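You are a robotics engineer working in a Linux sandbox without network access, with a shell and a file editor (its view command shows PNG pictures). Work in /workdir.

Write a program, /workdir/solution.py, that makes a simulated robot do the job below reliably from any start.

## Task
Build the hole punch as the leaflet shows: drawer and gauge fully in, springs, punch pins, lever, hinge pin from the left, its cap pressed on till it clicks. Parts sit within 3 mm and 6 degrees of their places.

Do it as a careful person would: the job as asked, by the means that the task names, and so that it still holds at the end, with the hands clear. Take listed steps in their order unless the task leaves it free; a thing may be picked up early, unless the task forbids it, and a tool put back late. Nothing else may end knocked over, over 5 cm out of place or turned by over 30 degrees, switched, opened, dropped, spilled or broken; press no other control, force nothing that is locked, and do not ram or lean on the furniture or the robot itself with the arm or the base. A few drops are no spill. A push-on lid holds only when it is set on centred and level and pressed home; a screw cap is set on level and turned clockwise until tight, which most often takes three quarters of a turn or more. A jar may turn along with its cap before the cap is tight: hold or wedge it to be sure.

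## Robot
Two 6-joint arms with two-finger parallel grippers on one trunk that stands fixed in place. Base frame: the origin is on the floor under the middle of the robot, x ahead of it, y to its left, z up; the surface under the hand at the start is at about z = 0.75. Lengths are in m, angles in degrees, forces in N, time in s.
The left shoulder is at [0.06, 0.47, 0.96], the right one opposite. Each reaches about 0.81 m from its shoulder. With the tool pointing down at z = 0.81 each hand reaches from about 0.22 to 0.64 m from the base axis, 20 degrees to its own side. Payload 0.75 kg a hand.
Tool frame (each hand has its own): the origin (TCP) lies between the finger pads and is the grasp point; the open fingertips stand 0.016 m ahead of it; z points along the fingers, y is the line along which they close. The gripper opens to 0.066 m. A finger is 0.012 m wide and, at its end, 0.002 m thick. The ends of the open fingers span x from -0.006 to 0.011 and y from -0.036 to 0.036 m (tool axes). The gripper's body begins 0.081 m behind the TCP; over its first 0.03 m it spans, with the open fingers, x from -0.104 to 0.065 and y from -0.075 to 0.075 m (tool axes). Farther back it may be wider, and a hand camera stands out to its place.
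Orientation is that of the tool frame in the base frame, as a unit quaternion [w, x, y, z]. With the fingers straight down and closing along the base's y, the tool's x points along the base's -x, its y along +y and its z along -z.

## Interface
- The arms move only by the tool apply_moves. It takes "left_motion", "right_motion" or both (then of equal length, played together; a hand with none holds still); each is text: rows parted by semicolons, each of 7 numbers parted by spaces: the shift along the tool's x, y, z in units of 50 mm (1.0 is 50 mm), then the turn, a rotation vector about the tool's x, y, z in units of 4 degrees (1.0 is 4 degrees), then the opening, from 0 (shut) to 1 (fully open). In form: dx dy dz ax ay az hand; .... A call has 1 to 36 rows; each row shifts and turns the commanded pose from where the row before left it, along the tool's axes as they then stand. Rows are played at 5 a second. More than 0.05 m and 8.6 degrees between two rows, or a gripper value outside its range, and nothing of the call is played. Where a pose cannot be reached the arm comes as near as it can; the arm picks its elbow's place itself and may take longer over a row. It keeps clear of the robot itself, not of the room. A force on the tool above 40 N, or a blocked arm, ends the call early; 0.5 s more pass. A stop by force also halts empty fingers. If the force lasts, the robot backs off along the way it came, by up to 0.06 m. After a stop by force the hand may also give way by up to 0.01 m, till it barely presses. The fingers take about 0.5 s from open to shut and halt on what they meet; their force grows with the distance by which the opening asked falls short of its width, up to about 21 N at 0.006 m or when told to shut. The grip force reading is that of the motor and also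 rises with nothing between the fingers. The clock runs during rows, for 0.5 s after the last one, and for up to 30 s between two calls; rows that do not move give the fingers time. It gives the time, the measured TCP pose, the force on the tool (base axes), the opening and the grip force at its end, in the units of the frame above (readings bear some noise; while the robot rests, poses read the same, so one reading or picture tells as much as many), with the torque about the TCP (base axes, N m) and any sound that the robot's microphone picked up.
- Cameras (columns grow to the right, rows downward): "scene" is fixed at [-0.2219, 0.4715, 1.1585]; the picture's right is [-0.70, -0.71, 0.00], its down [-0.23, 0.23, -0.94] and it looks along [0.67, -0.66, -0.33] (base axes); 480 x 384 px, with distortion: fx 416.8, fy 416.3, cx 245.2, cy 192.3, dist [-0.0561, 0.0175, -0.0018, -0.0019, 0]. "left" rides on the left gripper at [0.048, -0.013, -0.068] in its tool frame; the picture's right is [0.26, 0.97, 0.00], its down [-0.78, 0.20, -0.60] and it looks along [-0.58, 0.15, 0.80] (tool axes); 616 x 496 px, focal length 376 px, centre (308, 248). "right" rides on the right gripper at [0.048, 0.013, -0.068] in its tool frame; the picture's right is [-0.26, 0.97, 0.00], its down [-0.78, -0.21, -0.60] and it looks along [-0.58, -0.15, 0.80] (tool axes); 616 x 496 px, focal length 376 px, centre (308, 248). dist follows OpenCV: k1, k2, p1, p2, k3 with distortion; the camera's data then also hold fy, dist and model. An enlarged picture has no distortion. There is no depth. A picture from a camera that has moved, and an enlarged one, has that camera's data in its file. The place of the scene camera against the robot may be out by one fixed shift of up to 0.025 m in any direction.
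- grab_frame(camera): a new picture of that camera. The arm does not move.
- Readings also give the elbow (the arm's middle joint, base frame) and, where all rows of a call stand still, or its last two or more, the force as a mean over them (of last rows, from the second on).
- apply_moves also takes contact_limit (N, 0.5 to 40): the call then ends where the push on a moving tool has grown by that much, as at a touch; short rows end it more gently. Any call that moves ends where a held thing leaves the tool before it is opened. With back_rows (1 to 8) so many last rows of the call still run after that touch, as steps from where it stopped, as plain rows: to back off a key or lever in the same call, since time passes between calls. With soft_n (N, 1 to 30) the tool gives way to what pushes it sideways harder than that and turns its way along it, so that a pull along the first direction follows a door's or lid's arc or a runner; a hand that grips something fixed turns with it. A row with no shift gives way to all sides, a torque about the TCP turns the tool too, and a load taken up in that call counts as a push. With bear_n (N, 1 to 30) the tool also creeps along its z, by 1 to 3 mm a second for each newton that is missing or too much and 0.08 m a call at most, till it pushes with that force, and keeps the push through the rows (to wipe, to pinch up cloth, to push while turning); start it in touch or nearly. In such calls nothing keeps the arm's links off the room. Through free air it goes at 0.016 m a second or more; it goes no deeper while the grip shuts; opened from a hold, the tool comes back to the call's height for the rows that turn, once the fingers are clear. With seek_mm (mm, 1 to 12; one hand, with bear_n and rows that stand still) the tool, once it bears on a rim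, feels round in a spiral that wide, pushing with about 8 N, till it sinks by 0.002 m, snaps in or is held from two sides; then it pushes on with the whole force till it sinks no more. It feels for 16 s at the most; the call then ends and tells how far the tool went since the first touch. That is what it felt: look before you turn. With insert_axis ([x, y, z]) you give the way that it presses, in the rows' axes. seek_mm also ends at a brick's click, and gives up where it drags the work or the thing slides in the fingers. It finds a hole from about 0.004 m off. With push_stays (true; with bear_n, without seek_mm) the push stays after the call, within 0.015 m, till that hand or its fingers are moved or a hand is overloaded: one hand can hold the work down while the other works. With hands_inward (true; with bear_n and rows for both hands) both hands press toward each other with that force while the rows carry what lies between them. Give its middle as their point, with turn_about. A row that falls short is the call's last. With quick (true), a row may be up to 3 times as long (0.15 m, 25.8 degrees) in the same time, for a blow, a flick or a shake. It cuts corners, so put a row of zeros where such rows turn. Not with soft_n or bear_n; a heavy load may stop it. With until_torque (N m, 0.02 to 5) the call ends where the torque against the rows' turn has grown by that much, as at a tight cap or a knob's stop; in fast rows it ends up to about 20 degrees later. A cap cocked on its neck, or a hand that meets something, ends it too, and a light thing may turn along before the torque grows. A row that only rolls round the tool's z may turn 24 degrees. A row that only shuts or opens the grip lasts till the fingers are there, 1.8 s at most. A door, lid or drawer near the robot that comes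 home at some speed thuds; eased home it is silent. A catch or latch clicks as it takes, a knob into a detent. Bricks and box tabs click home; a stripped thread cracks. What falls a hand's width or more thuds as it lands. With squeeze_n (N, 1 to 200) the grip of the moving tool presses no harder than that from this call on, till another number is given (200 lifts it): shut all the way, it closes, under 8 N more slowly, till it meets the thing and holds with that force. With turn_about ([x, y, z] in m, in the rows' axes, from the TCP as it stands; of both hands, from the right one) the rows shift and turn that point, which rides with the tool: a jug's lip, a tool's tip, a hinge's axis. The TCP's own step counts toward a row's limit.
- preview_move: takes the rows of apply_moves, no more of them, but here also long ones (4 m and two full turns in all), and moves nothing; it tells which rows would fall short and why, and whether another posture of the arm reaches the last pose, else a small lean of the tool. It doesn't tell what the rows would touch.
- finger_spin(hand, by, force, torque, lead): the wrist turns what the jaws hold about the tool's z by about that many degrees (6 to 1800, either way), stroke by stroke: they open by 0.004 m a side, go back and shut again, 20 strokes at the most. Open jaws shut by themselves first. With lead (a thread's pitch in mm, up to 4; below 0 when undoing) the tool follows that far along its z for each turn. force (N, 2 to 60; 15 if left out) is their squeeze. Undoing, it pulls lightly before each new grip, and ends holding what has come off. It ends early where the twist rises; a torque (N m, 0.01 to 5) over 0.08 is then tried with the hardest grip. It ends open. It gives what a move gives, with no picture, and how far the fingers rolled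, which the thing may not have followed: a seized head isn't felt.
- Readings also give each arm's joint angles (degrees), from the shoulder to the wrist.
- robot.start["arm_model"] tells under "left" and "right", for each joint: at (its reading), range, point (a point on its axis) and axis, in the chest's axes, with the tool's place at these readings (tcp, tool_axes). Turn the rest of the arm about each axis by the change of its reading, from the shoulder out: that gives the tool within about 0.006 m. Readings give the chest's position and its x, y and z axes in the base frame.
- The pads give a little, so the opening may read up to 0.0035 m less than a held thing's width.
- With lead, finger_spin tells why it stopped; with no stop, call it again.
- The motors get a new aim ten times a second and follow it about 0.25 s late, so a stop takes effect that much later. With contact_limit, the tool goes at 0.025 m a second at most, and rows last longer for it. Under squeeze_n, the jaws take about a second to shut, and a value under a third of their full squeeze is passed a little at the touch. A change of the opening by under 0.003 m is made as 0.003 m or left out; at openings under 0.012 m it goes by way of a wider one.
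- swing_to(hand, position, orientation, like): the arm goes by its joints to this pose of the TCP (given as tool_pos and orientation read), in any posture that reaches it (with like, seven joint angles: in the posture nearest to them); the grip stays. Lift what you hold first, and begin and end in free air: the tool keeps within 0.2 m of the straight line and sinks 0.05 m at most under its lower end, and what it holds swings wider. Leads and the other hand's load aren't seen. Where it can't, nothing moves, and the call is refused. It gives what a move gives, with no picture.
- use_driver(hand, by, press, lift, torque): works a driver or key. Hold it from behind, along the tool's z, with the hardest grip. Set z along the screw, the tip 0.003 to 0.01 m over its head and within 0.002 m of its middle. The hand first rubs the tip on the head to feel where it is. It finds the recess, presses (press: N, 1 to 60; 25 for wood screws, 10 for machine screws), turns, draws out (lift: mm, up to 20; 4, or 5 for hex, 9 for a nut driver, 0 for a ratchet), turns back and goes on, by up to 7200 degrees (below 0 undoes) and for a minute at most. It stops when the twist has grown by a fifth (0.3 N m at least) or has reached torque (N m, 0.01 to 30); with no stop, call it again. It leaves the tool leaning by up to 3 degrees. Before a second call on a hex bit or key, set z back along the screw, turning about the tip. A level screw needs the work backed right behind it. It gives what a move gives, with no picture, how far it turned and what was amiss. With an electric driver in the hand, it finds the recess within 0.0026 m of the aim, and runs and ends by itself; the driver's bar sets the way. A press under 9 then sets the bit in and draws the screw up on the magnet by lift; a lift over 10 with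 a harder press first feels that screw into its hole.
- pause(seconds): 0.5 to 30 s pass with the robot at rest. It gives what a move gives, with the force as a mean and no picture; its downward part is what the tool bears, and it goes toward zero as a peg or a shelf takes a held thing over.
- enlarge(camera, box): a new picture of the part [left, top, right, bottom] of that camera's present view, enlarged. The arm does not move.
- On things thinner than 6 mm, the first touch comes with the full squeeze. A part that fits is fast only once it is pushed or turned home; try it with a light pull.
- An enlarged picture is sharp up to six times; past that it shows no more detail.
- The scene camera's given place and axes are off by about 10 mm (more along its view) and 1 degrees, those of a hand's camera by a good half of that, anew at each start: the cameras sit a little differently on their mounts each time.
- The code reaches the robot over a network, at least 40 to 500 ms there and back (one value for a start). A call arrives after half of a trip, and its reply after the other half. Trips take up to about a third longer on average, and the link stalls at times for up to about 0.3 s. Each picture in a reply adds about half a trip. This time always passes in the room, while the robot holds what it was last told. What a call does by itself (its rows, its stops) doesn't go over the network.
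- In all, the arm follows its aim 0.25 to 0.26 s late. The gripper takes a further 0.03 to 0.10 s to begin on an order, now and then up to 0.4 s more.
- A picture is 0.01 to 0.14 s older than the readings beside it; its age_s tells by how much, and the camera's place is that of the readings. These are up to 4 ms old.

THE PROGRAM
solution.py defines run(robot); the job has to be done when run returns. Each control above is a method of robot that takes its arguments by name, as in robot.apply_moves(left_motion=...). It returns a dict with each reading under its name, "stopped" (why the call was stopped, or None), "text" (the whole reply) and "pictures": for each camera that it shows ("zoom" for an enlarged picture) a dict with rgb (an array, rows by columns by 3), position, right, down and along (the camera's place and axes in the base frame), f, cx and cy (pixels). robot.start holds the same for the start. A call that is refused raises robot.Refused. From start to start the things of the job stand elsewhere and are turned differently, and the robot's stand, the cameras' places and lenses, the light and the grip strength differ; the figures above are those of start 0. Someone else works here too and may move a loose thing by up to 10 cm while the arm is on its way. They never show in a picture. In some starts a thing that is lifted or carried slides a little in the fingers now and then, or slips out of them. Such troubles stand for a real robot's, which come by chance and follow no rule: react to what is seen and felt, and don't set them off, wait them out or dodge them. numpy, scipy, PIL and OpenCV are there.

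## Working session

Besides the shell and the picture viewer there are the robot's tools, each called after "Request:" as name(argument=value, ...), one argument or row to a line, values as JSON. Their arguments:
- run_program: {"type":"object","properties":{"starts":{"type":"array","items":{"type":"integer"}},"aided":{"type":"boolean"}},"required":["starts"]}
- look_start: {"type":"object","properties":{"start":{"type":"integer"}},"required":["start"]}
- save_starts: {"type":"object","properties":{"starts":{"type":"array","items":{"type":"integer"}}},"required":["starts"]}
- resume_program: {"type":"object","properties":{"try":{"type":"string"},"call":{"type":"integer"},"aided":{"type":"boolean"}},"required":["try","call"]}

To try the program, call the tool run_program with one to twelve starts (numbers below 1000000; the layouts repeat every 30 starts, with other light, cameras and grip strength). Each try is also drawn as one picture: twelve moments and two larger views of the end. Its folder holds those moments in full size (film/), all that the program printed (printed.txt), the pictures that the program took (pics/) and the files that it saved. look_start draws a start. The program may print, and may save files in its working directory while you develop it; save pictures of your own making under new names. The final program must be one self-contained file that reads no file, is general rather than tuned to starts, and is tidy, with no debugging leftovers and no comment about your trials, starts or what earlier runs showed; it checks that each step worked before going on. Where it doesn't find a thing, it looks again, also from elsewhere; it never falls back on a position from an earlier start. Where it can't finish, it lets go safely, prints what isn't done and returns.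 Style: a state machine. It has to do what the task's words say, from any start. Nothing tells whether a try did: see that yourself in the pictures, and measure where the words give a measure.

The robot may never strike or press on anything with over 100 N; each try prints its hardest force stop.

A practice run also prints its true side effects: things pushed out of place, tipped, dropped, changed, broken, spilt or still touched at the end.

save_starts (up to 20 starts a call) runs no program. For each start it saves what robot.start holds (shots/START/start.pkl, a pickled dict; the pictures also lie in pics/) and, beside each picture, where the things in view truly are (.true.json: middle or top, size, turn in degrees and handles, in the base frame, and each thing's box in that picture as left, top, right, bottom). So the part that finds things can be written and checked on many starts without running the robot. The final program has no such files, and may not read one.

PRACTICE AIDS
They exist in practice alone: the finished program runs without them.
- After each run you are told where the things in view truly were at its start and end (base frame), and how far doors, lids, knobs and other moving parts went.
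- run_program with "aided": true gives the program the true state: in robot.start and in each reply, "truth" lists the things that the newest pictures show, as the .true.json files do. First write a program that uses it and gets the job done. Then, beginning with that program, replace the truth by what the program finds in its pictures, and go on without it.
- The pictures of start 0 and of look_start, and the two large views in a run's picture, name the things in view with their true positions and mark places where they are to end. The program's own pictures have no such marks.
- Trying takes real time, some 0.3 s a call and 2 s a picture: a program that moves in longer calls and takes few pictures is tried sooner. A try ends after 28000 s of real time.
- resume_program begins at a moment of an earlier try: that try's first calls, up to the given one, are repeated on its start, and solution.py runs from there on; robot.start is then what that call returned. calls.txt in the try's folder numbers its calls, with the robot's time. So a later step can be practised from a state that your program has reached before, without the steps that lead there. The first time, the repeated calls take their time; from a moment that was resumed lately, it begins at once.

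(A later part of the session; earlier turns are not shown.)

```bash
cd /workdir; cat src/a_geometry.py src/b_shape.py src/c_models.py
```

```text
"""Builds the hole punch with two arms, guided by the hand cameras.

Every thing is described by a small solid model. Its edges are fitted to the pictures, which gives
the pose of the cameras over the parts board and the pose of each part, lying or held.
Poses are 4 x 4 matrices in metres; the models are written in millimetres.
"""
import functools
import itertools

import cv2
import numpy as np
from scipy.spatial import ConvexHull
from scipy.spatial.transform import Rotation

MM = 0.001
DEG = np.pi / 180
X, Y, Z = np.eye(3)
HANDS = ("left", "right")


# ---------------------------------------------------------------- geometry

def unit(v):
    v = np.asarray(v, float)
    return v / (np.linalg.norm(v, axis=-1, keepdims=True) + 1e-12)


def skew(v):
    return np.array([[0, -v[2], v[1]], [v[2], 0, -v[0]], [-v[1], v[0], 0]])


def turn(vector):
    """Rotation matrix of a rotation vector."""
    angle = np.sqrt(np.dot(vector, vector))
    k = skew(vector)
    if angle < 1e-9:
        return np.eye(3) + k
    return np.eye(3) + np.sin(angle) / angle * k + (1 - np.cos(angle)) / angle ** 2 * k @ k


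def turn_vector(rotation):
    return cv2.Rodrigues(np.ascontiguousarray(rotation))[0].ravel() if np.trace(rotation) < 2.99 else 0.5 * np.array(
        [rotation[2, 1] - rotation[1, 2], rotation[0, 2] - rotation[2, 0], rotation[1, 0] - rotation[0, 1]])


def turn_onto(a, b):
    """The shortest rotation that takes direction a to direction b."""
    axis = np.cross(a, b)
    return turn(unit(axis) * np.arctan2(np.linalg.norm(axis), np.dot(a, b)))


def pose(position=(0, 0, 0), rotation=None):
    m = np.eye(4)
    m[:3, 3] = position
    if rotation is not None:
        m[:3, :3] = rotation
    return m


def at(x=0.0, y=0.0, z=0.0, yaw=0.0):
    """A pose from millimetres and a turn about z in degrees."""
    return pose(np.array([x, y, z]) * MM, turn(Z * yaw * DEG))


def inverse(m):
    return pose(-m[:3, :3].T @ m[:3, 3], m[:3, :3].T)


def moved(m, shift):
    return pose(m[:3, 3] + shift, m[:3, :3])


def apply(m, points):
    return np.asarray(points) @ m[:3, :3].T + m[:3, 3]


def stepped(m, step):
    """The pose after a shift and a turn along its own axes."""
    return m @ pose(step[:3], turn(step[3:]))


def turned_about(m, point, rotation):
    return pose(point + rotation @ (m[:3, 3] - point), rotation @ m[:3, :3])


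def difference(a, b):
    """The step, along the axes of a, that leads from a to b."""
    d = inverse(a) @ b
    return np.r_[d[:3, 3], turn_vector(d[:3, :3])]


def between(a, b, share):
    return stepped(a, difference(a, b) * share)


def spread(shift_mm, turn_deg, frame=None):
    """Covariance of a pose's step, from errors along the axes of a frame given relative to that pose."""
    sigma = np.r_[np.ones(3) * shift_mm * MM, np.ones(3) * turn_deg * DEG]
    lever = np.eye(6) if frame is None else lever_of(frame)
    return lever @ np.diag(sigma ** 2) @ lever.T


def lever_of(frame):
    """Turns a small step along a frame's own axes into the same motion along the outer axes."""
    lever = np.zeros((6, 6))
    lever[:3, :3] = lever[3:, 3:] = frame[:3, :3]
    lever[:3, 3:] = skew(frame[:3, 3]) @ frame[:3, :3]
    return lever


def size_of(step):
    """Millimetres and degrees of a step."""
    return np.linalg.norm(step[:3]) / MM, np.linalg.norm(step[3:]) / DEG


def yaw_of(direction):
    return np.arctan2(direction[1], direction[0]) / DEG


def angle_between(a, b):
    return np.arccos(np.clip(unit(a) @ unit(b), -1, 1)) / DEG


# ---------------------------------------------------------------- solid models

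def circle(radius, centre=(0, 0), sides=24, phase=0.5):
    angles = (np.arange(sides) + phase) * 2 * np.pi / sides
    return np.c_[np.cos(angles), np.sin(angles)] * radius + centre


def octagon(across_flats):
    return circle(across_flats / 2 / np.cos(np.pi / 8), sides=8)


def rectangle(a, b):
    return np.array([[a[0], b[0]], [a[1], b[0]], [a[1], b[1]], [a[0], b[1]]], float)


def layer(outline, level, axis=2):
    """A flat outline placed at a level along an axis."""
    return np.insert(np.asarray(outline, float), axis, level, axis=1)


class Shape:
    """A union of convex solids with lines drawn on them; knows which of its edges a camera sees."""

    def __init__(self):
        self.corners = np.zeros((0, 3))
        self.solids, self.pieces, self.lines = [], [], []
        self.sketches = {}

    def _add_corners(self, points):
        first = len(self.corners)
        self.corners = np.vstack([self.corners, np.asarray(points, float) * MM])
        return first

    def solid(self, points, bevel=0.0, edges=True, creases=True):
        first = self._add_corners(points)
        hull = ConvexHull(self.corners[first:])
        planes = hull.equations
        self.pieces.append(hull.points)
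        self.solids.append(planes[np.unique(planes.round(5), axis=0, return_index=True)[1]])
        for face, others in enumerate(hull.neighbors if edges else []):
            for k, other in enumerate(others):
                bend = planes[face, :3] @ planes[other, :3]
                if other > face and bend < 0.9999:
                    i, j = np.delete(hull.simplices[face], k) + first
                    crease = creases and bend < 0.9
                    self.lines.append((i, j, planes[face, :3], planes[other, :3], bevel * MM * (bend < 0.9), crease, False))
        return self

    def prism(self, outline, span, axis=2, **options):
        return self.solid(np.vstack([layer(outline, level, axis) for level in span]), **options)

    def box(self, x, y, z, **options):
        return self.prism(rectangle(sorted(x), sorted(y)), z, **options)

    def lathe(self, profile, centre=(0, 0), axis=2, sides=24, **options):
        """A convex round solid from pairs of level and radius."""
        return self.solid(np.vstack([layer(circle(r, centre, sides), level, axis) for level, r in profile]), **options)

    def draw(self, outline, level, axis=2, facing=1):
        """A closed line on a face, such as the mouth of a hole."""
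        first, count = self._add_corners(layer(outline, level, axis)), len(outline)
        normal = np.eye(3)[axis] * facing
        self.lines += [(first + k, first + (k + 1) % count, normal, normal, 0.0, True, True) for k in range(count)]
        return self

    def add(self, other):
        first = self._add_corners(other.corners / MM)
        self.solids += other.solids
        self.pieces += other.pieces
        self.lines += [(line[0] + first, line[1] + first) + line[2:] for line in other.lines]
        return self

    def finish(self, spacing=0.5):
        """Samples the edges and drops those that lie within the body or on a flat seam."""
        self.planes = np.vstack(self.solids)
        self.first_plane = np.cumsum([0] + [len(s) for s in self.solids[:-1]])
        self.spacing = spacing * MM
        self.middle = (self.corners.min(0) + self.corners.max(0)) / 2
        self.radius = np.linalg.norm(self.corners - self.middle, axis=1).max()
        i, j, n1, n2, bevel, crease, drawn = (np.array(column) for column in zip(*self.lines))
        run = self.corners[j] - self.corners[i]
        counts = np.maximum(1, np.round(np.linalg.norm(run, axis=1) / self.spacing)).astype(int)
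        line = np.repeat(np.arange(len(i)), counts)
        share = np.concatenate([(np.arange(n) + 0.5) / n for n in counts])
        point = self.corners[i][line] + run[line] * share[:, None]
        n1, n2, bevel, crease, drawn = n1[line], n2[line], bevel[line], crease[line], drawn[line]
        cosine = (n1 * n2).sum(1, keepdims=True)
        along1, along2 = unit(n1 * cosine - n2), unit(n2 * cosine - n1)
        open1 = self.distance(point + (n1 * 0.05 + along1 * 0.1) * MM) > 0
        open2 = self.distance(point + (n2 * 0.05 + along2 * 0.1) * MM) > 0
        free = self.distance(point + unit(n1 + n2) * 0.1 * MM) > 0
        convex = open1 & open2 & free
        hollow = (open1 ^ open2) & ~free & crease & ~drawn
        n1, n2 = (np.where((hollow & open2)[:, None], -n1, n1), np.where((hollow & open1)[:, None], -n2, n2))
        keep = convex | hollow | (drawn & free)
        self.line, self.share, self.ends = line[keep], share[keep], np.c_[i, j]
        self.point, self.tangent, self.n1, self.n2 = point[keep], unit(run)[line][keep], n1[keep], n2[keep]
        self.bevel, self.crease, self.flat = (bevel * convex)[keep], crease[keep], (hollow | drawn)[keep]
        self.rank = (np.arange(len(self.point)) * 0.6180339887) % 1
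        self.feelers = point[np.unique(np.round(point / (4 * MM)), axis=0, return_index=True)[1]]
        return self

    def distance(self, points):
        """About how far the points are from the body; below zero inside it."""
        heights = points @ self.planes[:, :3].T + self.planes[:, 3]
        return np.maximum.reduceat(heights, self.first_plane, axis=1).min(1)

    def hides(self, eye, points, swell=0.0):
        """Tells for each point whether the body lies between it and the eye."""
        start = (self.planes[:, :3] @ eye + self.planes[:, 3] - swell).astype(np.float32)
        rate = ((points - eye) @ self.planes[:, :3].T).astype(np.float32)
        rate[np.abs(rate) < 1e-9] = 1e-9
        crossing = -start / rate
        enter = np.maximum.reduceat(np.where(rate < 0, crossing, 0), self.first_plane, axis=1)
        leave = np.minimum.reduceat(np.where(rate > 0, crossing, 1), self.first_plane, axis=1)
        return (enter < leave).any(1)

    def edges_facing(self, eye):
        """Indices and places of the edge samples that face the eye, and which of them are outlines."""
        sight = unit(eye - self.point)
        front1, front2 = (self.n1 * sight).sum(1), (self.n2 * sight).sum(1)
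        outline = (front1 * front2 < 0) & ~self.flat
        index = np.flatnonzero(outline | (self.crease & (front1 > 0.08) & (front2 > 0.08)))
        middle = unit(self.n1[index] + self.n2[index])
        side = unit(np.cross(self.tangent[index], sight[index]))
        side *= np.sign((side * middle).sum(1))[:, None]
        outward = np.where(outline[index, None], side, middle)
        inset = middle / (middle * self.n1[index]).sum(1, keepdims=True)
        place = self.point[index] + self.bevel[index, None] * (outward - inset)
        return index, place, self.point[index] + middle * 0.15 * MM, outline[index]



    def sketch(self, eye):
        """A few edge points, with their directions, as they show from about that side."""
        key = tuple(np.round(unit(eye - self.middle) * 5).astype(int))
        if key not in self.sketches:
            index, points, probes, outline = self.edges_facing(eye)
            length = np.linalg.norm(np.cross(self.tangent[index], unit(eye - points)), axis=1) * (0.3 + 0.7 * outline)
            order = np.argsort(self.rank[index] / (length + 1e-6))[:600]
            order = order[~self.hides(eye, probes[order])][:int(np.clip(self.radius / MM, 40, 150))]
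            self.sketches[key] = points[order], self.tangent[index[order]]
        return self.sketches[key]

    def gap_to(self, other, relative, within=0.03):
        """The least distance to another shape, whose pose is given in this one's frame."""
        gap = within
        for a, b, m in ((self, other, relative), (other, self, inverse(relative))):
            if np.linalg.norm(apply(m, b.middle) - a.middle) < a.radius + b.radius + within:
                points = apply(m, b.feelers)
                points = points[((points > a.corners.min(0) - within) & (points < a.corners.max(0) + within)).all(1)]
                if len(points):
                    gap = min(gap, a.distance(points).min())
        return gap


# ---------------------------------------------------------------- the things of the job

def make_board():
    s = Shape().box((-120, 160), (-345, 345), (-12, 0), bevel=0.6)
    s.box((152, 160), (-345, 345), (0, 15.5), bevel=0.6)
    s.box((-75, 75), (-85, 85), (0, 0.6))
    s.box((101, 123), (-195, -105), (0, 17.7), bevel=0.6)
    s.box((108, 122), (-290, -266), (0, 6), bevel=0.6)
    s.box((1, 83), (253.5, 296.5), (0, 8), bevel=0.6)
    for y in (125, 175):
        s.draw(circle(3.6, (112, -y), 12), 17.7)
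        s.lathe([(0, 3.5), (6, 3.5)], (105, y), sides=16)
    for y in (-303, -223):
        s.box((50, 70), (y - 4, y + 4), (0, 9.8), bevel=0.5)
        for x in (54, 63):
            s.box((x, x + 3), (y - 4, y + 4), (9.8, 12.8), bevel=0.5)
    return s.finish(1.0)


def make_base():
    s = Shape().box((-58, 58), (-61, 61), (1, 3.5), bevel=0.3).box((-58, 58), (-62, 62), (3.5, 20), bevel=1.5)
    for k in (-1, 1):
        s.box((3, 36), (k * 24, k * 46), (24, 41), bevel=0.8).box((25, 36), (k * 24, k * 46), (20, 25), bevel=0.8)
        s.lathe([(41, 8.9), (44.7, 8.9)], (14, k * 35)).draw(circle(7.2, (14, k * 35)), 44.71)
        s.box((29, 58), (k * 52, k * 56), (20, 87), bevel=0.8).box((29, 58), (k * 45, k * 52), (61, 67), bevel=0.8)
        for x in ((29, 33.5), (54.5, 58)):
            s.box(x, (k * 45, k * 52), (67, 72.7), bevel=0.8)
        s.draw(circle(3.2, (44, 78), 16), k * 56, 1, k).draw(circle(3.2, (44, 78), 16), k * 52, 1, -k)
    s.draw(rectangle((-2, 30), (5, 16.2)), -62, 1, -1).draw(rectangle((-40, -28), (8.4, 16.2)), 62, 1, 1)
    return s.finish()


def make_drawer():
    s = Shape().box((0, 120), (-15.35, 15.35), (0, 10.5), bevel=0.8).draw(rectangle((2, 118), (-13.35, 13.35)), 10.5)
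    return s.box((-2.5, 0), (-18, 18), (0, 15), bevel=0.8).box((-16.5, -2.5), (-7, 7), (0, 17.8), bevel=1.5).finish()


def make_gauge():
    return Shape().box((0, 100), (-5.65, 5.65), (0, 7.3), bevel=0.6).box((-12, 0), (-9.2, 9.2), (0, 22.7), bevel=1.5).finish()


def make_spring():
    return Shape().lathe([(0, 6.35), (17.4, 6.35)], bevel=0.7).draw(circle(4.7), 17.4).finish()


def make_pin():
    return Shape().lathe([(0, 7), (7, 7)]).lathe([(-34.5, 3), (0, 3)]).finish()


def make_lever():
    s = Shape().lathe([(-51.5, 6.8), (51.5, 6.8)], axis=1).box((-9.8, 9.8), (-51.5, 51.5), (-10.8, -5.3), bevel=0.6)
    wings = [(x, k * y) for x, y in ((-9, 44.1), (-43, 44.1), (-53.6, 25.3)) for k in (-1, 1)]
    corner = circle(8.7, (-91, 16.6), 16, 0)[4:9]
    handle = np.vstack([corner, corner * [1, -1], [(-52, 25.3), (-52, -25.3)]])
    s.prism(wings, (-10.8, -7), bevel=0.6).prism(handle, (-10.8, -7), bevel=0.6)
    for k in (-1, 1):
        s.box((-91.5, -4), (k * 21, k * 24), (-7, 0), bevel=0.6).draw(circle(2.9, sides=16), k * 51.5, 1, k)
    return s.finish()


def make_hinge_pin():
    s = Shape().lathe([(-11.8, 5.4), (-11, 6.2), (0, 6.2)], axis=0)
    return s.lathe([(0, 2.5), (122, 2.5), (124.5, 1.2)], axis=0, creases=False).draw(circle(1.2, sides=8), 124.5, 0).finish()


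def make_cap():
    return Shape().lathe([(-14.3, 6.2), (0, 6.2)], axis=0).draw(circle(3.2, sides=8), 0, 0).finish()


def make_leaflet():
    return Shape().prism([(172, -12), (385, 255), (400, 255), (400, -12)], (-260, 260), axis=1).finish(8)


@functools.lru_cache(maxsize=200)
def make_fingers(gap_mm, whole_hand=False):
    """The fingers in the tool's frame; the whole hand has the gripper's body and the camera as well."""
    s = Shape()
    for k in (-1, 1):
        def sides(z):
            return k * (gap_mm / 2 + 0.08 + 0.0974 * (16 - z)), k * (gap_mm / 2 + 1.8 + 0.4365 * (16 - z))

        s.solid([(x, y, z) for z in (16, -38) for x in (-0.9 - 0.357 * (16 - z), 9.1 + 0.193 * (16 - z)) for y in sides(z)])
        s.lines = [line for line in s.lines if s.corners[list(line[:2]), 2].max() > 0 or whole_hand]
        knee = [(19.5, -38), (12.5, -39)] + list(circle(8.5, (18, -48.84), 16)[[2, 1, 0, 15, 14, 13, 12]])
        s.solid([(x, y, z) for x, z in knee for y in (sides(z)[0], sides(-38)[1])], edges=whole_hand)
        s.box((-20, 20), (k * (gap_mm / 2 + 7), sides(-38)[1]), (-81, -38 if whole_hand else -57), edges=whole_hand)
    if whole_hand:
        s.box((-30, 45), (-75, 75), (-190, -81)).box((-104, 65), (-45, 45), (-150, -81)).box((32, 64), (-30, 30), (-81, -60))
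    return s.finish(3 if whole_hand else 0.5)


BOARD, BASE, LEAFLET = make_board(), make_base(), make_leaflet()
TABLE = Shape().box((-400, 600), (-800, 800), (-40, -12)).finish(100)


class Grip:
    """A way to hold a part: the point between the fingertips, the closing line and the way of the fingers.

    With no width it is a way to push the part with the edge of the shut fingertips.
    """
    PINCH, NAIL = np.array([4, 0, 12]) * MM, np.array([-0.9, 0, 16]) * MM

    def __init__(self, point, closing, approach, width, leans, cost=0.0, for_fitting=True):
        self.point, self.closing, self.approach = np.array(point) * MM, unit(closing), unit(approach)
        self.width, self.leans, self.cost, self.for_fitting = width * MM, leans, cost, for_fitting
        self.touch = self.PINCH if width else self.NAIL

    def tool(self, lean):
        """The tool's pose in the part's frame, leaning toward its camera by so many degrees."""
        axes = np.c_[np.cross(self.closing, self.approach), self.closing, self.approach] @ turn(Y * -lean * DEG)
        return pose(self.point - axes @ self.touch, axes)


class Kind:
    """A sort of part: its shape, the ways it can lie and the ways it can be held. Round ones have an axis."""

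    def __init__(self, shape, weight_centre, undersides, grips, axis=None):
        self.shape, self.grips, self.axis = shape, grips, axis
        self.centre = np.array(weight_centre) * MM
        self.rests = [self._resting(unit(down)) for down in undersides]
        self.long = shape.radius > 0.04

    def _resting(self, down):
        """The pose in which the part lies on that side, its weight's centre over the origin."""
        planes = ConvexHull(self.shape.corners).equations
        depth = -(planes[:, :3] @ self.centre + planes[:, 3])
        face = np.argmax(planes[:, :3] @ down / depth)
        normal = planes[face, :3]
        rotation = turn(X * np.pi) @ turn_onto(normal, Z) if normal[2] > 0.5 else turn_onto(normal, -Z)
        return pose(Z * depth[face] - rotation @ self.centre, rotation)

    def spins(self):
        """The turns about its axis that leave a part looking the same."""
        return [np.eye(4)] if self.axis is None else [pose(rotation=turn(self.axis * a * DEG)) for a in range(0, 360, 15)]

    def levelled(self, place):
        """The same pose of a round part, spun so that its y lies level."""
        side = np.cross(Z, place[:3, :3] @ (Z if self.axis is None else self.axis))
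        if self.axis is None or np.linalg.norm(side) < 0.2:
            return place
        local = place[:3, :3].T @ unit(side)
        return place @ pose(rotation=turn(self.axis * np.arctan2(np.cross(Y, local) @ self.axis, local @ Y)))


def both_ways(point, closing, approach, width, leans, **options):
    return [Grip(point, closing * k, approach, width, leans, **options) for k in (1, -1)]


USUAL_LEANS, ANY_LEAN = (20, 28, 12, 36), (0, 15, -15, 30)
DRAWER = Kind(make_drawer(), (48, 0, 4), [-Z, Z, Y, -Y],
              [Grip((72, 0, 7.5), Y, -Z, 30.7, USUAL_LEANS)] + both_ways((50, 0, 7.5), Y, -Z, 30.7, ANY_LEAN, for_fitting=False))
GAUGE = Kind(make_gauge(), (25, 0, 7), [-Z, Y, -Y],
             [Grip((64, 0, 6.8), Y, -Z, 11.3, USUAL_LEANS)] + both_ways((28, 0, 6.8), Y, -Z, 11.3, ANY_LEAN, for_fitting=False))
SPRING = Kind(make_spring(), (0, 0, 9), [-Z, X], [Grip((0, 0, 11.5), Y, -Z, 13, USUAL_LEANS + (5, -45, -52))], axis=Z)
PIN = Kind(make_pin(), (0, 0, -7), [-Z, X, Z], [Grip((0, 0, 3), Y, -Z, 14, USUAL_LEANS + (5, -15, -30, -45, -52))], axis=Z)
LEVER = Kind(make_lever(), (-25, 0, -6), [-Z], both_ways((0, 0, 1.5), X, -Z, 13.6, USUAL_LEANS + (0,)))
HINGE_PIN = Kind(make_hinge_pin(), (30, 0, 0), [-Z],
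                 [Grip((-7, 0, -1), Y, -Z, 12, USUAL_LEANS)] + both_ways((30, 0, 0), Y, -Z, 5, ANY_LEAN, for_fitting=False), axis=X)
CAP = Kind(make_cap(), (-7, 0, 0), [-Z, X, -X], [Grip((-9, 0, 0.5), Y, -Z, 12, USUAL_LEANS)], axis=X)


class Seat:
    """A part's place on the base and its way in. Distances are millimetres short of the place."""

    def __init__(self, kind, place, way, tip, mouths, let_go, push=None):
        self.kind, self.pose, self.way, self.tip = kind, place, way, np.array(tip) * MM
        self.mouths, self.let_go, self.push = np.array(mouths) * MM, let_go * MM, push

    def short(self, distance):
        return moved(self.pose, -self.way * distance)


LOW_PUSH, FLAT_PUSH = (32, 27, 38, 23), (70, 60, 50, 40, 30)
SEATS = {
    "drawer": Seat(DRAWER, at(14, -62, 5.4, 90), Y, (120, 0, 5), [120], 88, Grip((-16.5, 0, 9), Y, -Z, 0, LOW_PUSH)),
    "gauge": Seat(GAUGE, at(-34, 62, 8.6, -90), -Y, (100, 0, 3.6), [100], 77, Grip((-12, 0, 7), Y, -Z, 0, LOW_PUSH)),
    "left spring": Seat(SPRING, at(14, 35, 41), -Z, (0, 0, 0), [3.7], 0.3),
    "right spring": Seat(SPRING, at(14, -35, 41), -Z, (0, 0, 0), [3.7], 0.3),
    "left pin": Seat(PIN, at(14, 35, 59), -Z, (0, 0, -34.5), [34.5, 16.5], 2),
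    "right pin": Seat(PIN, at(14, -35, 59), -Z, (0, 0, -34.5), [34.5, 16.5], 2),
    "lever": Seat(LEVER, at(44, 0, 78), -Z, (0, 0, -10), [19.8, 5.5], 0.3),
    "hinge pin": Seat(HINGE_PIN, at(44, 56, 78, -90), -Y, (124.5, 0, 0), [124.5, 120, 16.5], 1, Grip((-11.8, 0, 0), Y, -Z, 0, FLAT_PUSH)),
    "cap": Seat(CAP, at(44, -56.5, 78, 90), Y, (0, 0, 0), [12], 0, Grip((-14.3, 0, 0), Y, -Z, 0, FLAT_PUSH)),
}
```

```bash
cd /workdir; cat src/d_vision.py src/e_kinematics.py src/f_belief.py
```

```text
# ---------------------------------------------------------------- pictures and fitting

class View:
    """One picture with the camera's pose and the things that may stand in the way."""

    def __init__(self, picture, camera=None):
        self.rgb = picture["rgb"]
        self.f, self.centre = picture["f"], np.array([picture["cx"], picture["cy"]]) - 0.5
        self.size = np.array(self.rgb.shape[1::-1])
        self.camera = camera
        self.screens, self.hands = [], []
        self.smooth = cv2.GaussianBlur(np.sqrt(self.rgb.astype(np.float32) + 12) * 20, (0, 0), 0.8)
        slope = np.linalg.norm(self.smooth[::4, 2::4] - self.smooth[::4, :-2:4], axis=2) / 2
        self.grain = max(0.7, np.median(slope[slope > 0.05]))

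    def project(self, points):
        """Pixels of points in the camera's frame."""
        return points[..., :2] / np.maximum(points[..., 2:], 1e-3) * self.f + self.centre

    def pixels(self, points):
        return self.project(apply(inverse(self.camera), points))

    def within(self, pixels, margin=3):
        return ((pixels > margin) & (pixels < self.size - 1 - margin)).all(-1)

    def on_plane(self, pixels, height):
        """Where the rays through the pixels meet a level plane."""
        rays = np.insert((np.asarray(pixels, float) - self.centre) / self.f, 2, 1, axis=-1) @ self.camera[:3, :3].T
        return self.camera[:3, 3] + rays * (height - self.camera[2, 3]) / np.minimum(rays[..., 2:], -1e-3)

    def sample(self, pixels):
        flat = pixels.reshape(len(pixels), -1, 2).astype(np.float32)
        values = cv2.remap(self.smooth, flat, None, cv2.INTER_LINEAR, borderMode=cv2.BORDER_REPLICATE)
        return values.reshape(pixels.shape[:-1] + (3,))

    def hidden(self, points):
        hidden = np.zeros(len(points), bool)
        for shape, place, swell in self.screens if len(points) else []:
            back = inverse(place)
            hidden |= shape.hides(apply(back, self.camera[:3, 3]), apply(back, points), swell)
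        return hidden

    def contrast(self, pixels, normals, reach):
        """Edge strength, in units of the grain, along the normals at each pixel from -reach to reach."""
        across = np.arange(-reach - 1, reach + 2)[None, :, None, None] * normals[:, None, None]
        along = np.array([-1.5, 0, 1.5])[None, None, :, None] * (normals[:, ::-1] * [1, -1])[:, None, None]
        profile = self.sample(pixels[:, None, None] + across + along).mean(2)
        return np.linalg.norm(profile[:, 2:] - profile[:, :-2], axis=2) / 2 / self.grain


class Edges:
    """The edge samples of a shape that one view shows, and how they move with the shape's pose."""

    def __init__(self, view, shape, place, step=5.0, most=450):
        relative = inverse(view.camera) @ place
        eye = inverse(relative)[:3, 3]
        index, points, probes, outline = shape.edges_facing(eye)
        local = apply(relative, points)
        pixels = view.project(local)
        run = view.project(local + shape.tangent[index] @ relative[:3, :3].T * shape.spacing) - pixels
        length = np.linalg.norm(run, axis=1) * view.within(pixels) * (local[:, 2] > 0.02)
        step = max(step, length.sum() / (2.5 * most))
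        keep = np.flatnonzero(shape.rank[index] < length / step)
        keep = keep[~shape.hides(eye, probes[keep])]
        keep = keep[~view.hidden(apply(place, probes[keep]))]
        if len(keep) > most:
            keep = keep[np.linspace(0, len(keep) - 1, most).astype(int)]
        self.view, self.count = view, len(keep)
        self.index, self.points, self.pixels, self.outline = index[keep], points[keep], pixels[keep], outline[keep]
        self.normals = unit(run[keep])[:, ::-1] * [1, -1]
        local = local[keep]
        inward = -(self.normals * local[:, :2]).sum(1) / local[:, 2]
        self.gradient = np.c_[self.normals, inward] * view.f / local[:, 2:] @ relative[:3, :3]
        self.jacobian = np.c_[self.gradient, np.cross(self.points, self.gradient)]

    def peaks(self, reach):
        """Offsets and merits of the picture's edges along each sample's normal."""
        strength = self.view.contrast(self.pixels, self.normals, reach + 1)
        before, here, after = strength[:, :-2], strength[:, 1:-1], strength[:, 2:]
        peak = (here >= before) & (here > after) & (here > 1.6)
        rival = cv2.dilate(strength.astype(np.float32), np.ones((1, 7), np.uint8))[:, 1:-1]
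        offsets = np.arange(-reach, reach + 1) + peak * 0.5 * (before - after) / np.minimum(before - 2 * here + after, -1e-6)
        return offsets, peak * (here ** 2 / (here ** 2 + 12)) * (here / (rival + 1e-6))


def nearest_peaks(offsets, merits, expected, width):
    """The best edge near each expected offset, and its merit less the distance."""
    worth = merits * np.exp(-0.5 * ((offsets - expected[:, None]) / width) ** 2)
    best = worth.argmax(1)
    rows = np.arange(len(best))
    return offsets[rows, best], worth[rows, best]


class Fit:
    """A pose found in pictures: how sure it is, and which share of the expected edges was there."""

    def __init__(self, place, covariance, support=0.0, count=0):
        self.pose, self.covariance, self.support, self.count = place, covariance, support, count


def gather_edges(sights, place, reach, most=450):
    groups = [Edges(view, shape, place, most=most // len(sights) + 40) for view, shape in sights]
    groups = [group for group in groups if group.count]
    if sum(group.count for group in groups) < 6:
        return None
    offsets, merits = (np.vstack(part) for part in zip(*(group.peaks(reach) for group in groups)))
    return np.vstack([group.jacobian for group in groups]), offsets, merits


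def best_start(jacobian, offsets, merits, covariance, tries):
    """Lets many poses drawn from the covariance slide onto the edges, and gives the best one's step."""
    reach = offsets.shape[1] // 2
    grid = np.arange(-reach, reach + 1)
    values, vectors = np.linalg.eigh(covariance)
    root = vectors * np.sqrt(np.maximum(values, 1e-18))
    basis = jacobian @ root
    draws = np.random.default_rng(0).normal(size=(tries, 6)) * np.linspace(0, 1.5, tries)[:, None] ** 0.5
    rows = np.arange(len(basis))
    for width in (reach / 4 + 1, reach / 8 + 1, 1.5, 1.0):
        worth = merits[:, None, :] * np.exp(-0.5 * ((offsets[:, None, :] - grid[None, :, None]) / width) ** 2)
        aim, weight = np.take_along_axis(offsets, worth.argmax(2), 1), worth.max(2)
        for _ in range(3):
            shift = draws @ basis.T
            cell = np.clip(np.round(shift).astype(int) + reach, 0, 2 * reach)
            w = weight[rows, cell] * (np.abs(shift) < reach + 1)
            normal = np.einsum("kn,ni,nj->kij", w, basis, basis, optimize=True) / (4 * width ** 2) + np.eye(6)
            draws = np.linalg.solve(normal, ((w * aim[rows, cell]) @ basis / (4 * width ** 2))[..., None])[..., 0]
    shift = draws @ basis.T
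    cell = np.clip(np.round(shift).astype(int) + reach, 0, 2 * reach)
    score = (weight[rows, cell] * (np.abs(shift) < reach + 1)).sum(1) - (draws ** 2).sum(1) * (0.3 + len(rows) / 300)
    return root @ draws[score.argmax()]


def fit_shape(sights, guess, covariance, start=None, scatter=None):
    """Fits a shape's edges to its views, held to the guess by the covariance of its step."""
    place, scatter = guess if start is None else start, covariance if scatter is None else scatter
    stiffness = np.linalg.inv(covariance)
    found = gather_edges(sights, place, 1, 100)
    if found is None:
        return Fit(guess, covariance)
    wander = np.percentile(np.sqrt(np.einsum("ni,ij,nj->n", found[0], scatter, found[0])), 80)
    if wander > 1:
        found = gather_edges(sights, place, int(np.clip(2.5 * wander, 5, 40)), 200) or found
        place = stepped(place, best_start(*found, scatter, int(np.clip(25 * wander, 40, 200))))
    for width in (2.5, 1.5, 1.0):
        found = gather_edges(sights, place, 6)
        if found is None:
            return Fit(guess, covariance)
        jacobian, offsets, merits = found
        step, pull = np.zeros(6), difference(guess, place)
        for _ in range(5):
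            aim, weight = nearest_peaks(offsets, merits, jacobian @ step, width)
            weighted = jacobian * (weight / (3 * width ** 2))[:, None]
            normal = weighted.T @ jacobian + stiffness
            step = np.linalg.solve(normal, weighted.T @ aim - stiffness @ pull)
        place = stepped(place, step)
    support = nearest_peaks(offsets, merits, jacobian @ step, 1.3)[1].mean()
    return Fit(place, np.linalg.inv(normal), support, len(jacobian))


class Evidence:
    """For each pixel and edge direction, how much it speaks for a new thing's edge being there."""
    BINS = 8

    def __init__(self, view, known, slack):
        dx, dy = (cv2.Sobel(view.smooth, cv2.CV_32F, i, 1 - i, scale=1 / 8) for i in (1, 0))
        xx, yy, xy = (dx * dx).sum(2), (dy * dy).sum(2), (dx * dy).sum(2)
        angle = 0.5 * np.arctan2(2 * xy, xx - yy)
        strength = np.sqrt((xx + yy + np.hypot(xx - yy, 2 * xy)) / 2) / np.float32(view.grain)
        grid = np.dstack(np.meshgrid(*(np.arange(n, dtype=np.float32) for n in view.size)))
        across = np.dstack([np.cos(angle), np.sin(angle)])
        for side in (-1, 1):
            strength_beside = cv2.remap(strength, grid + side * across, None, cv2.INTER_LINEAR)
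            angle[strength < strength_beside] = np.nan
        merit = (strength > 1.6) * strength ** 2 / (strength ** 2 + 12)
        blind = np.zeros((self.BINS,) + merit.shape, np.uint8)
        for shape, place in known:
            edges = Edges(view, shape, place, 2.0, 4000)
            column, row = np.round(edges.pixels).astype(int).T
            for shift in (-0.5, 0.5):
                blind[self.bin_of(edges.normals, shift), row, column] = 1
        covered = self.cover(view)
        disc = cv2.getStructuringElement(cv2.MORPH_ELLIPSE, (2 * slack + 1,) * 2)
        self.view, self.maps = view, np.zeros(blind.shape, np.float32)
        for k in range(self.BINS):
            unknown = ~(cv2.dilate(blind[k], np.ones((5, 5), np.uint8)) | covered).astype(bool)
            mine = (merit * unknown * (np.cos(2 * (angle - k * np.pi / self.BINS)) > 0.8)).astype(np.float32)
            near = cv2.GaussianBlur(cv2.dilate(mine, disc), (0, 0), 0.3 + slack / 3)
            self.maps[k] = (near - np.maximum(0.25, cv2.blur(near, (41, 41)))) * unknown
        self.maps[:, [0, -1]] = self.maps[:, :, [0, -1]] = 0

    @staticmethod
    def cover(view):
        covered = np.zeros(view.size[::-1], np.uint8)
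        for shape, place, _ in view.hands:
            for corners in shape.pieces:
                local = apply(inverse(view.camera) @ place, corners)
                if (local[:, 2] > 0.005).sum() > 2:
                    pixels = np.clip(view.project(local[local[:, 2] > 0.005]), -9999, 9999).astype(np.int32)
                    cv2.fillConvexPoly(covered, cv2.convexHull(pixels), 1)
        return cv2.dilate(covered, np.ones((9, 9), np.uint8))

    def bin_of(self, normals, shift=0.0):
        return np.round(np.arctan2(normals[:, 1], normals[:, 0]) / np.pi * self.BINS + shift).astype(int) % self.BINS

    def scores(self, shape, place, shifts):
        """The mean evidence along the shape's edges, for the pose shifted in many ways."""
        view = self.view
        relative = inverse(view.camera) @ place
        if not view.within(view.project(apply(relative, shape.middle)), -60):
            return np.zeros(len(shifts))
        points, tangents = shape.sketch(inverse(relative)[:3, 3])
        local = apply(relative, points)
        run = view.project(local + tangents @ relative[:3, :3].T * MM) - view.project(local)
        spots = local.astype(np.float32).T[:, None] + (shifts @ view.camera[:3, :3]).astype(np.float32).T[:, :, None]
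        scale = np.float32(view.f) / np.maximum(spots[2], 0.01)
        column, row = (np.clip(spots[k] * scale + np.float32(view.centre[k] + 0.5), 0, view.size[k] - 1).astype(np.int32) for k in (0, 1))
        return self.maps.ravel()[(self.bin_of(run[:, ::-1] * [1, -1]) * view.size[1] + row) * view.size[0] + column].mean(1)


def search(evidences, shape, rests, yaws, region, step, count=6):
    """The best poses of a shape that rests within a region of the board, given as spans of x and y."""
    cells = np.arange(-7, 8) * step
    shifts = np.array([(x, y, 0) for x in cells for y in cells])
    tiles = itertools.product(*(np.arange(low + 7 * step, high + 7 * step, 15 * step) for low, high in region))
    found = []
    for tile, rest, yaw in itertools.product(list(tiles), rests, yaws):
        place = pose([*tile, 0], turn(Z * yaw * DEG)) @ rest
        scores = sum(evidence.scores(shape, place, shifts) for evidence in evidences)
        found.append((scores.max(), moved(place, shifts[scores.argmax()])))
    best = []
    for score, place in sorted(found, key=lambda entry: -entry[0])[:400]:
        ends = apply(place, shape.corners)
        if len(best) < count and all(np.abs(ends - apply(other, shape.corners)).max() > 4 * step for _, other in best):
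            best.append((score, place))
    return best


def fit_fingers(sights, guess, covariance):
    """Searches for the fingers in views of several openings, all round where they are expected."""
    cells = np.arange(-14, 15) * MM
    shifts = np.array(list(itertools.product(cells, cells, cells * 2))) @ sights[0][0].camera[:3, :3].T
    scores = sum(Evidence(view, [], 3).scores(shape, guess, shifts) for view, shape in sights)
    fits = []
    for _ in range(8):
        shift = shifts[scores.argmax()]
        scores[np.linalg.norm(shifts - shift, axis=1) < 3.5 * MM] = -np.inf
        fits.append(fit_shape(sights, guess, covariance, moved(guess, shift), spread(1.0, 0.7)))
    return max(fits, key=lambda fit: fit.support)


# ---------------------------------------------------------------- kinematics of one arm

UPPER_ARM, FOREARM, WRIST_TO_TCP = 0.30585, 0.3, 0.1997
ELBOW_KINK = 11.27 * DEG
JOINT_LOW = np.array([-170, -100, 24, -170, 10, -171]) * DEG
JOINT_HIGH = np.array([170, 67, 174, 170, 121, 171]) * DEG


def turns(axis, angles):
    """Rotation matrices about a coordinate axis for an array of angles."""
    k = skew(axis)
    return np.eye(3) + np.sin(angles)[..., None, None] * k + (1 - np.cos(angles))[..., None, None] * (k @ k)


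def chain(joints):
    """Elbow, wrist and tool pose, from the shoulder, for any array of joint angles."""
    q = np.moveaxis(np.asarray(joints), -1, 0)
    swivel = turns(Z, q[0])
    elbow = (swivel @ turns(Y, q[1] + ELBOW_KINK))[..., 2] * UPPER_ARM
    forearm = swivel @ turns(Y, q[1] + q[2])
    wrist = elbow + forearm[..., 2] * FOREARM
    tool = np.zeros(q.shape[1:] + (4, 4))
    tool[..., :3, :3] = forearm @ turns(Z, q[3]) @ turns(Y, q[4]) @ turns(Z, q[5])
    tool[..., :3, 3] = wrist + tool[..., :3, 2] * WRIST_TO_TCP
    tool[..., 3, 3] = 1
    return elbow, wrist, tool


def forward(joints):
    return chain(joints)[2]


def backward(tool):
    """Joint angles, elbow up, for any array of tool poses from the shoulder."""
    wrist = tool[..., :3, 3] - tool[..., :3, 2] * WRIST_TO_TCP
    swivel = np.arctan2(wrist[..., 1], wrist[..., 0])
    span = np.linalg.norm(wrist, axis=-1)
    bend = np.arccos(np.clip((span ** 2 - UPPER_ARM ** 2 - FOREARM ** 2) / (2 * UPPER_ARM * FOREARM), -1, 1))
    upper = np.arccos(wrist[..., 2] / span) - np.arctan2(FOREARM * np.sin(bend), UPPER_ARM + FOREARM * np.cos(bend))
    hand = np.swapaxes(turns(Z, swivel) @ turns(Y, upper + bend), -1, -2) @ tool[..., :3, :3]
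    return np.stack([swivel, upper - ELBOW_KINK, bend + ELBOW_KINK, np.arctan2(hand[..., 1, 2], hand[..., 0, 2]),
                     np.arccos(np.clip(hand[..., 2, 2], -1, 1)), np.arctan2(hand[..., 2, 1], -hand[..., 2, 0])], -1)


def joint_twists(joints):
    """How each joint moves the tool, as columns of steps along the tool's axes."""
    nudged = forward(joints + np.vstack([np.zeros(6), np.eye(6) * 1e-6]))
    return np.array([difference(nudged[0], tool) for tool in nudged[1:]]).T / 1e-6


def joint_margin(joints):
    """Degrees left to the nearest joint limit."""
    return np.minimum(joints - JOINT_LOW, JOINT_HIGH - joints).min(-1) / DEG


def sag_and_friction(joints):
    """How far each joint's aim has to lead to bear the arm's weight, and to overcome its friction."""
    elbow, wrist, tool = chain(joints)
    upper, fore, hand = ((p[..., 0] * np.cos(joints[..., 0]) + p[..., 1] * np.sin(joints[..., 0]))
                         for p in (elbow, wrist, tool[..., :3, 3]))
    on_shoulder = 7.75 * upper + 8.25 * fore + 4.5 * hand
    on_elbow = on_shoulder - 20.5 * upper
    sag, friction = np.zeros(joints.shape), np.zeros(joints.shape) + [0.29, 0.15, 0.38, 0.15, 0.15, 0.27]
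    sag[..., 1], sag[..., 2], sag[..., 4] = -0.13 - 0.133 * on_shoulder, -0.146 * on_elbow, -0.06
    friction[..., 1] += 0.079 * on_shoulder
    return sag * DEG, friction * DEG


# ---------------------------------------------------------------- what is known about all poses

class Belief:
    """A Kalman filter over a tree of poses. The root is the parts board, its origin under the punch."""

    def __init__(self):
        self.local, self.parent, self.slot = {}, {}, {}
        self.offsets, self.readings = {}, {}
        self.covariance = np.zeros((0, 0))

    def put(self, name, parent, local, covariance):
        """Enters a pose, or starts it afresh."""
        if name not in self.slot:
            self.slot[name] = slice(len(self.covariance), len(self.covariance) + 6)
            self.covariance = np.pad(self.covariance, (0, 6))
        self.local[name], self.parent[name] = local, parent
        slot = self.slot[name]
        self.covariance[slot], self.covariance[:, slot] = 0, 0
        self.covariance[slot, slot] = covariance

    def put_arm(self, hand, shoulder, joints, mount):
        self.put(f"{hand} shoulder", "stand", shoulder, spread(4, 0.7))
        self.put(f"{hand} joints", f"{hand} shoulder", forward(joints), np.diag((np.array([2, 2, 2, 4, 4, 4]) * DEG) ** 2))
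        self.put(hand, f"{hand} joints", np.eye(4), PLAY)
        self.put(f"{hand} camera", hand, mount, spread([4, 4, 8], 0.7))
        self.offsets[f"{hand} joints"], self.readings[f"{hand} joints"] = np.zeros(6), joints

    def read_joints(self, hand, joints):
        """Follows an arm. What the readings miss fades and grows anew as the joints travel."""
        name, slot = f"{hand} joints", self.slot[hand]
        kept = np.exp(-np.linalg.norm(joints - self.readings[name]) / PLAY_SPAN)
        self.readings[name], self.local[name] = joints, forward(joints + self.offsets[name])
        self.local[hand] = between(np.eye(4), self.local[hand], kept)
        self.covariance[slot] *= kept
        self.covariance[:, slot] *= kept
        self.loosen(hand, PLAY * (1 - kept ** 2))

    def loosen(self, name, covariance):
        self.covariance[self.slot[name], self.slot[name]] += covariance

    def world(self, name):
        return np.eye(4) if name is None else self.world(self.parent[name]) @ self.local[name]

    def joints_for(self, hand, tool):
        """The joint readings at which the tool truly has this pose; takes arrays of poses too."""
        return backward(inverse(self.world(f"{hand} shoulder")) @ tool @ inverse(self.local[hand])) - self.offsets[f"{hand} joints"]

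    def tool_at(self, hand, joints):
        return self.world(f"{hand} shoulder") @ forward(joints + self.offsets[f"{hand} joints"]) @ self.local[hand]

    def _sway(self, name, seen_from):
        """How a pose moves, along its own axes and against another one, with each unknown."""
        sway, back = np.zeros((6, len(self.covariance))), inverse(self.world(name))
        for link, sign in ((name, 1), (seen_from, -1)):
            while link is not None:
                twists = joint_twists(self.readings[link] + self.offsets[link]) if link in self.offsets else np.eye(6)
                sway[:, self.slot[link]] += sign * lever_of(back @ self.world(link)) @ twists
                link = self.parent[link]
        return sway

    def doubt(self, name, seen_from=None):
        sway = self._sway(name, seen_from)
        return sway @ self.covariance @ sway.T

    def correct(self, name, seen_from, place, covariance, prior):
        """Takes in a pose and its covariance that were found, against another pose, from that prior."""
        sway, weight = self._sway(name, seen_from), np.linalg.inv(prior)
        gain = self.covariance @ sway.T @ weight
        relative = inverse(self.world(seen_from)) @ place
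        slack = (np.eye(6) - sway @ gain) @ difference(self.world(name), place)
        for share in (0, 1, 1):
            step = gain @ (difference(self.world(name), self.world(seen_from) @ relative) - share * slack)
            for link, slot in self.slot.items():
                if link in self.offsets:
                    self.offsets[link] = self.offsets[link] + step[slot]
                    self.local[link] = forward(self.readings[link] + self.offsets[link])
                else:
                    self.local[link] = stepped(self.local[link], step[slot])
        self.covariance -= gain @ (prior - covariance) @ gain.T
        self.covariance = (self.covariance + self.covariance.T) / 2

    def assume(self, name, seen_from, place, covariance):
        """Takes in what follows from a touch: the pose is there, within that covariance."""
        prior = self.doubt(name, seen_from) + spread(0.01, 0.01)
        trust = prior @ np.linalg.inv(prior + covariance)
        now = self.world(name)
        self.correct(name, seen_from, stepped(now, trust @ difference(now, place)), prior - trust @ prior, prior)

    def attach(self, name, parent):
        """From now on the pose rides with another one."""
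        change, slot = np.eye(len(self.covariance)), self.slot[name]
        change[slot] = self._sway(name, parent)
        self.local[name], self.parent[name] = inverse(self.world(parent)) @ self.world(name), parent
        self.covariance = change @ self.covariance @ change.T


PLAY, PLAY_SPAN = spread(0.9, 0.25), 30 * DEG
```

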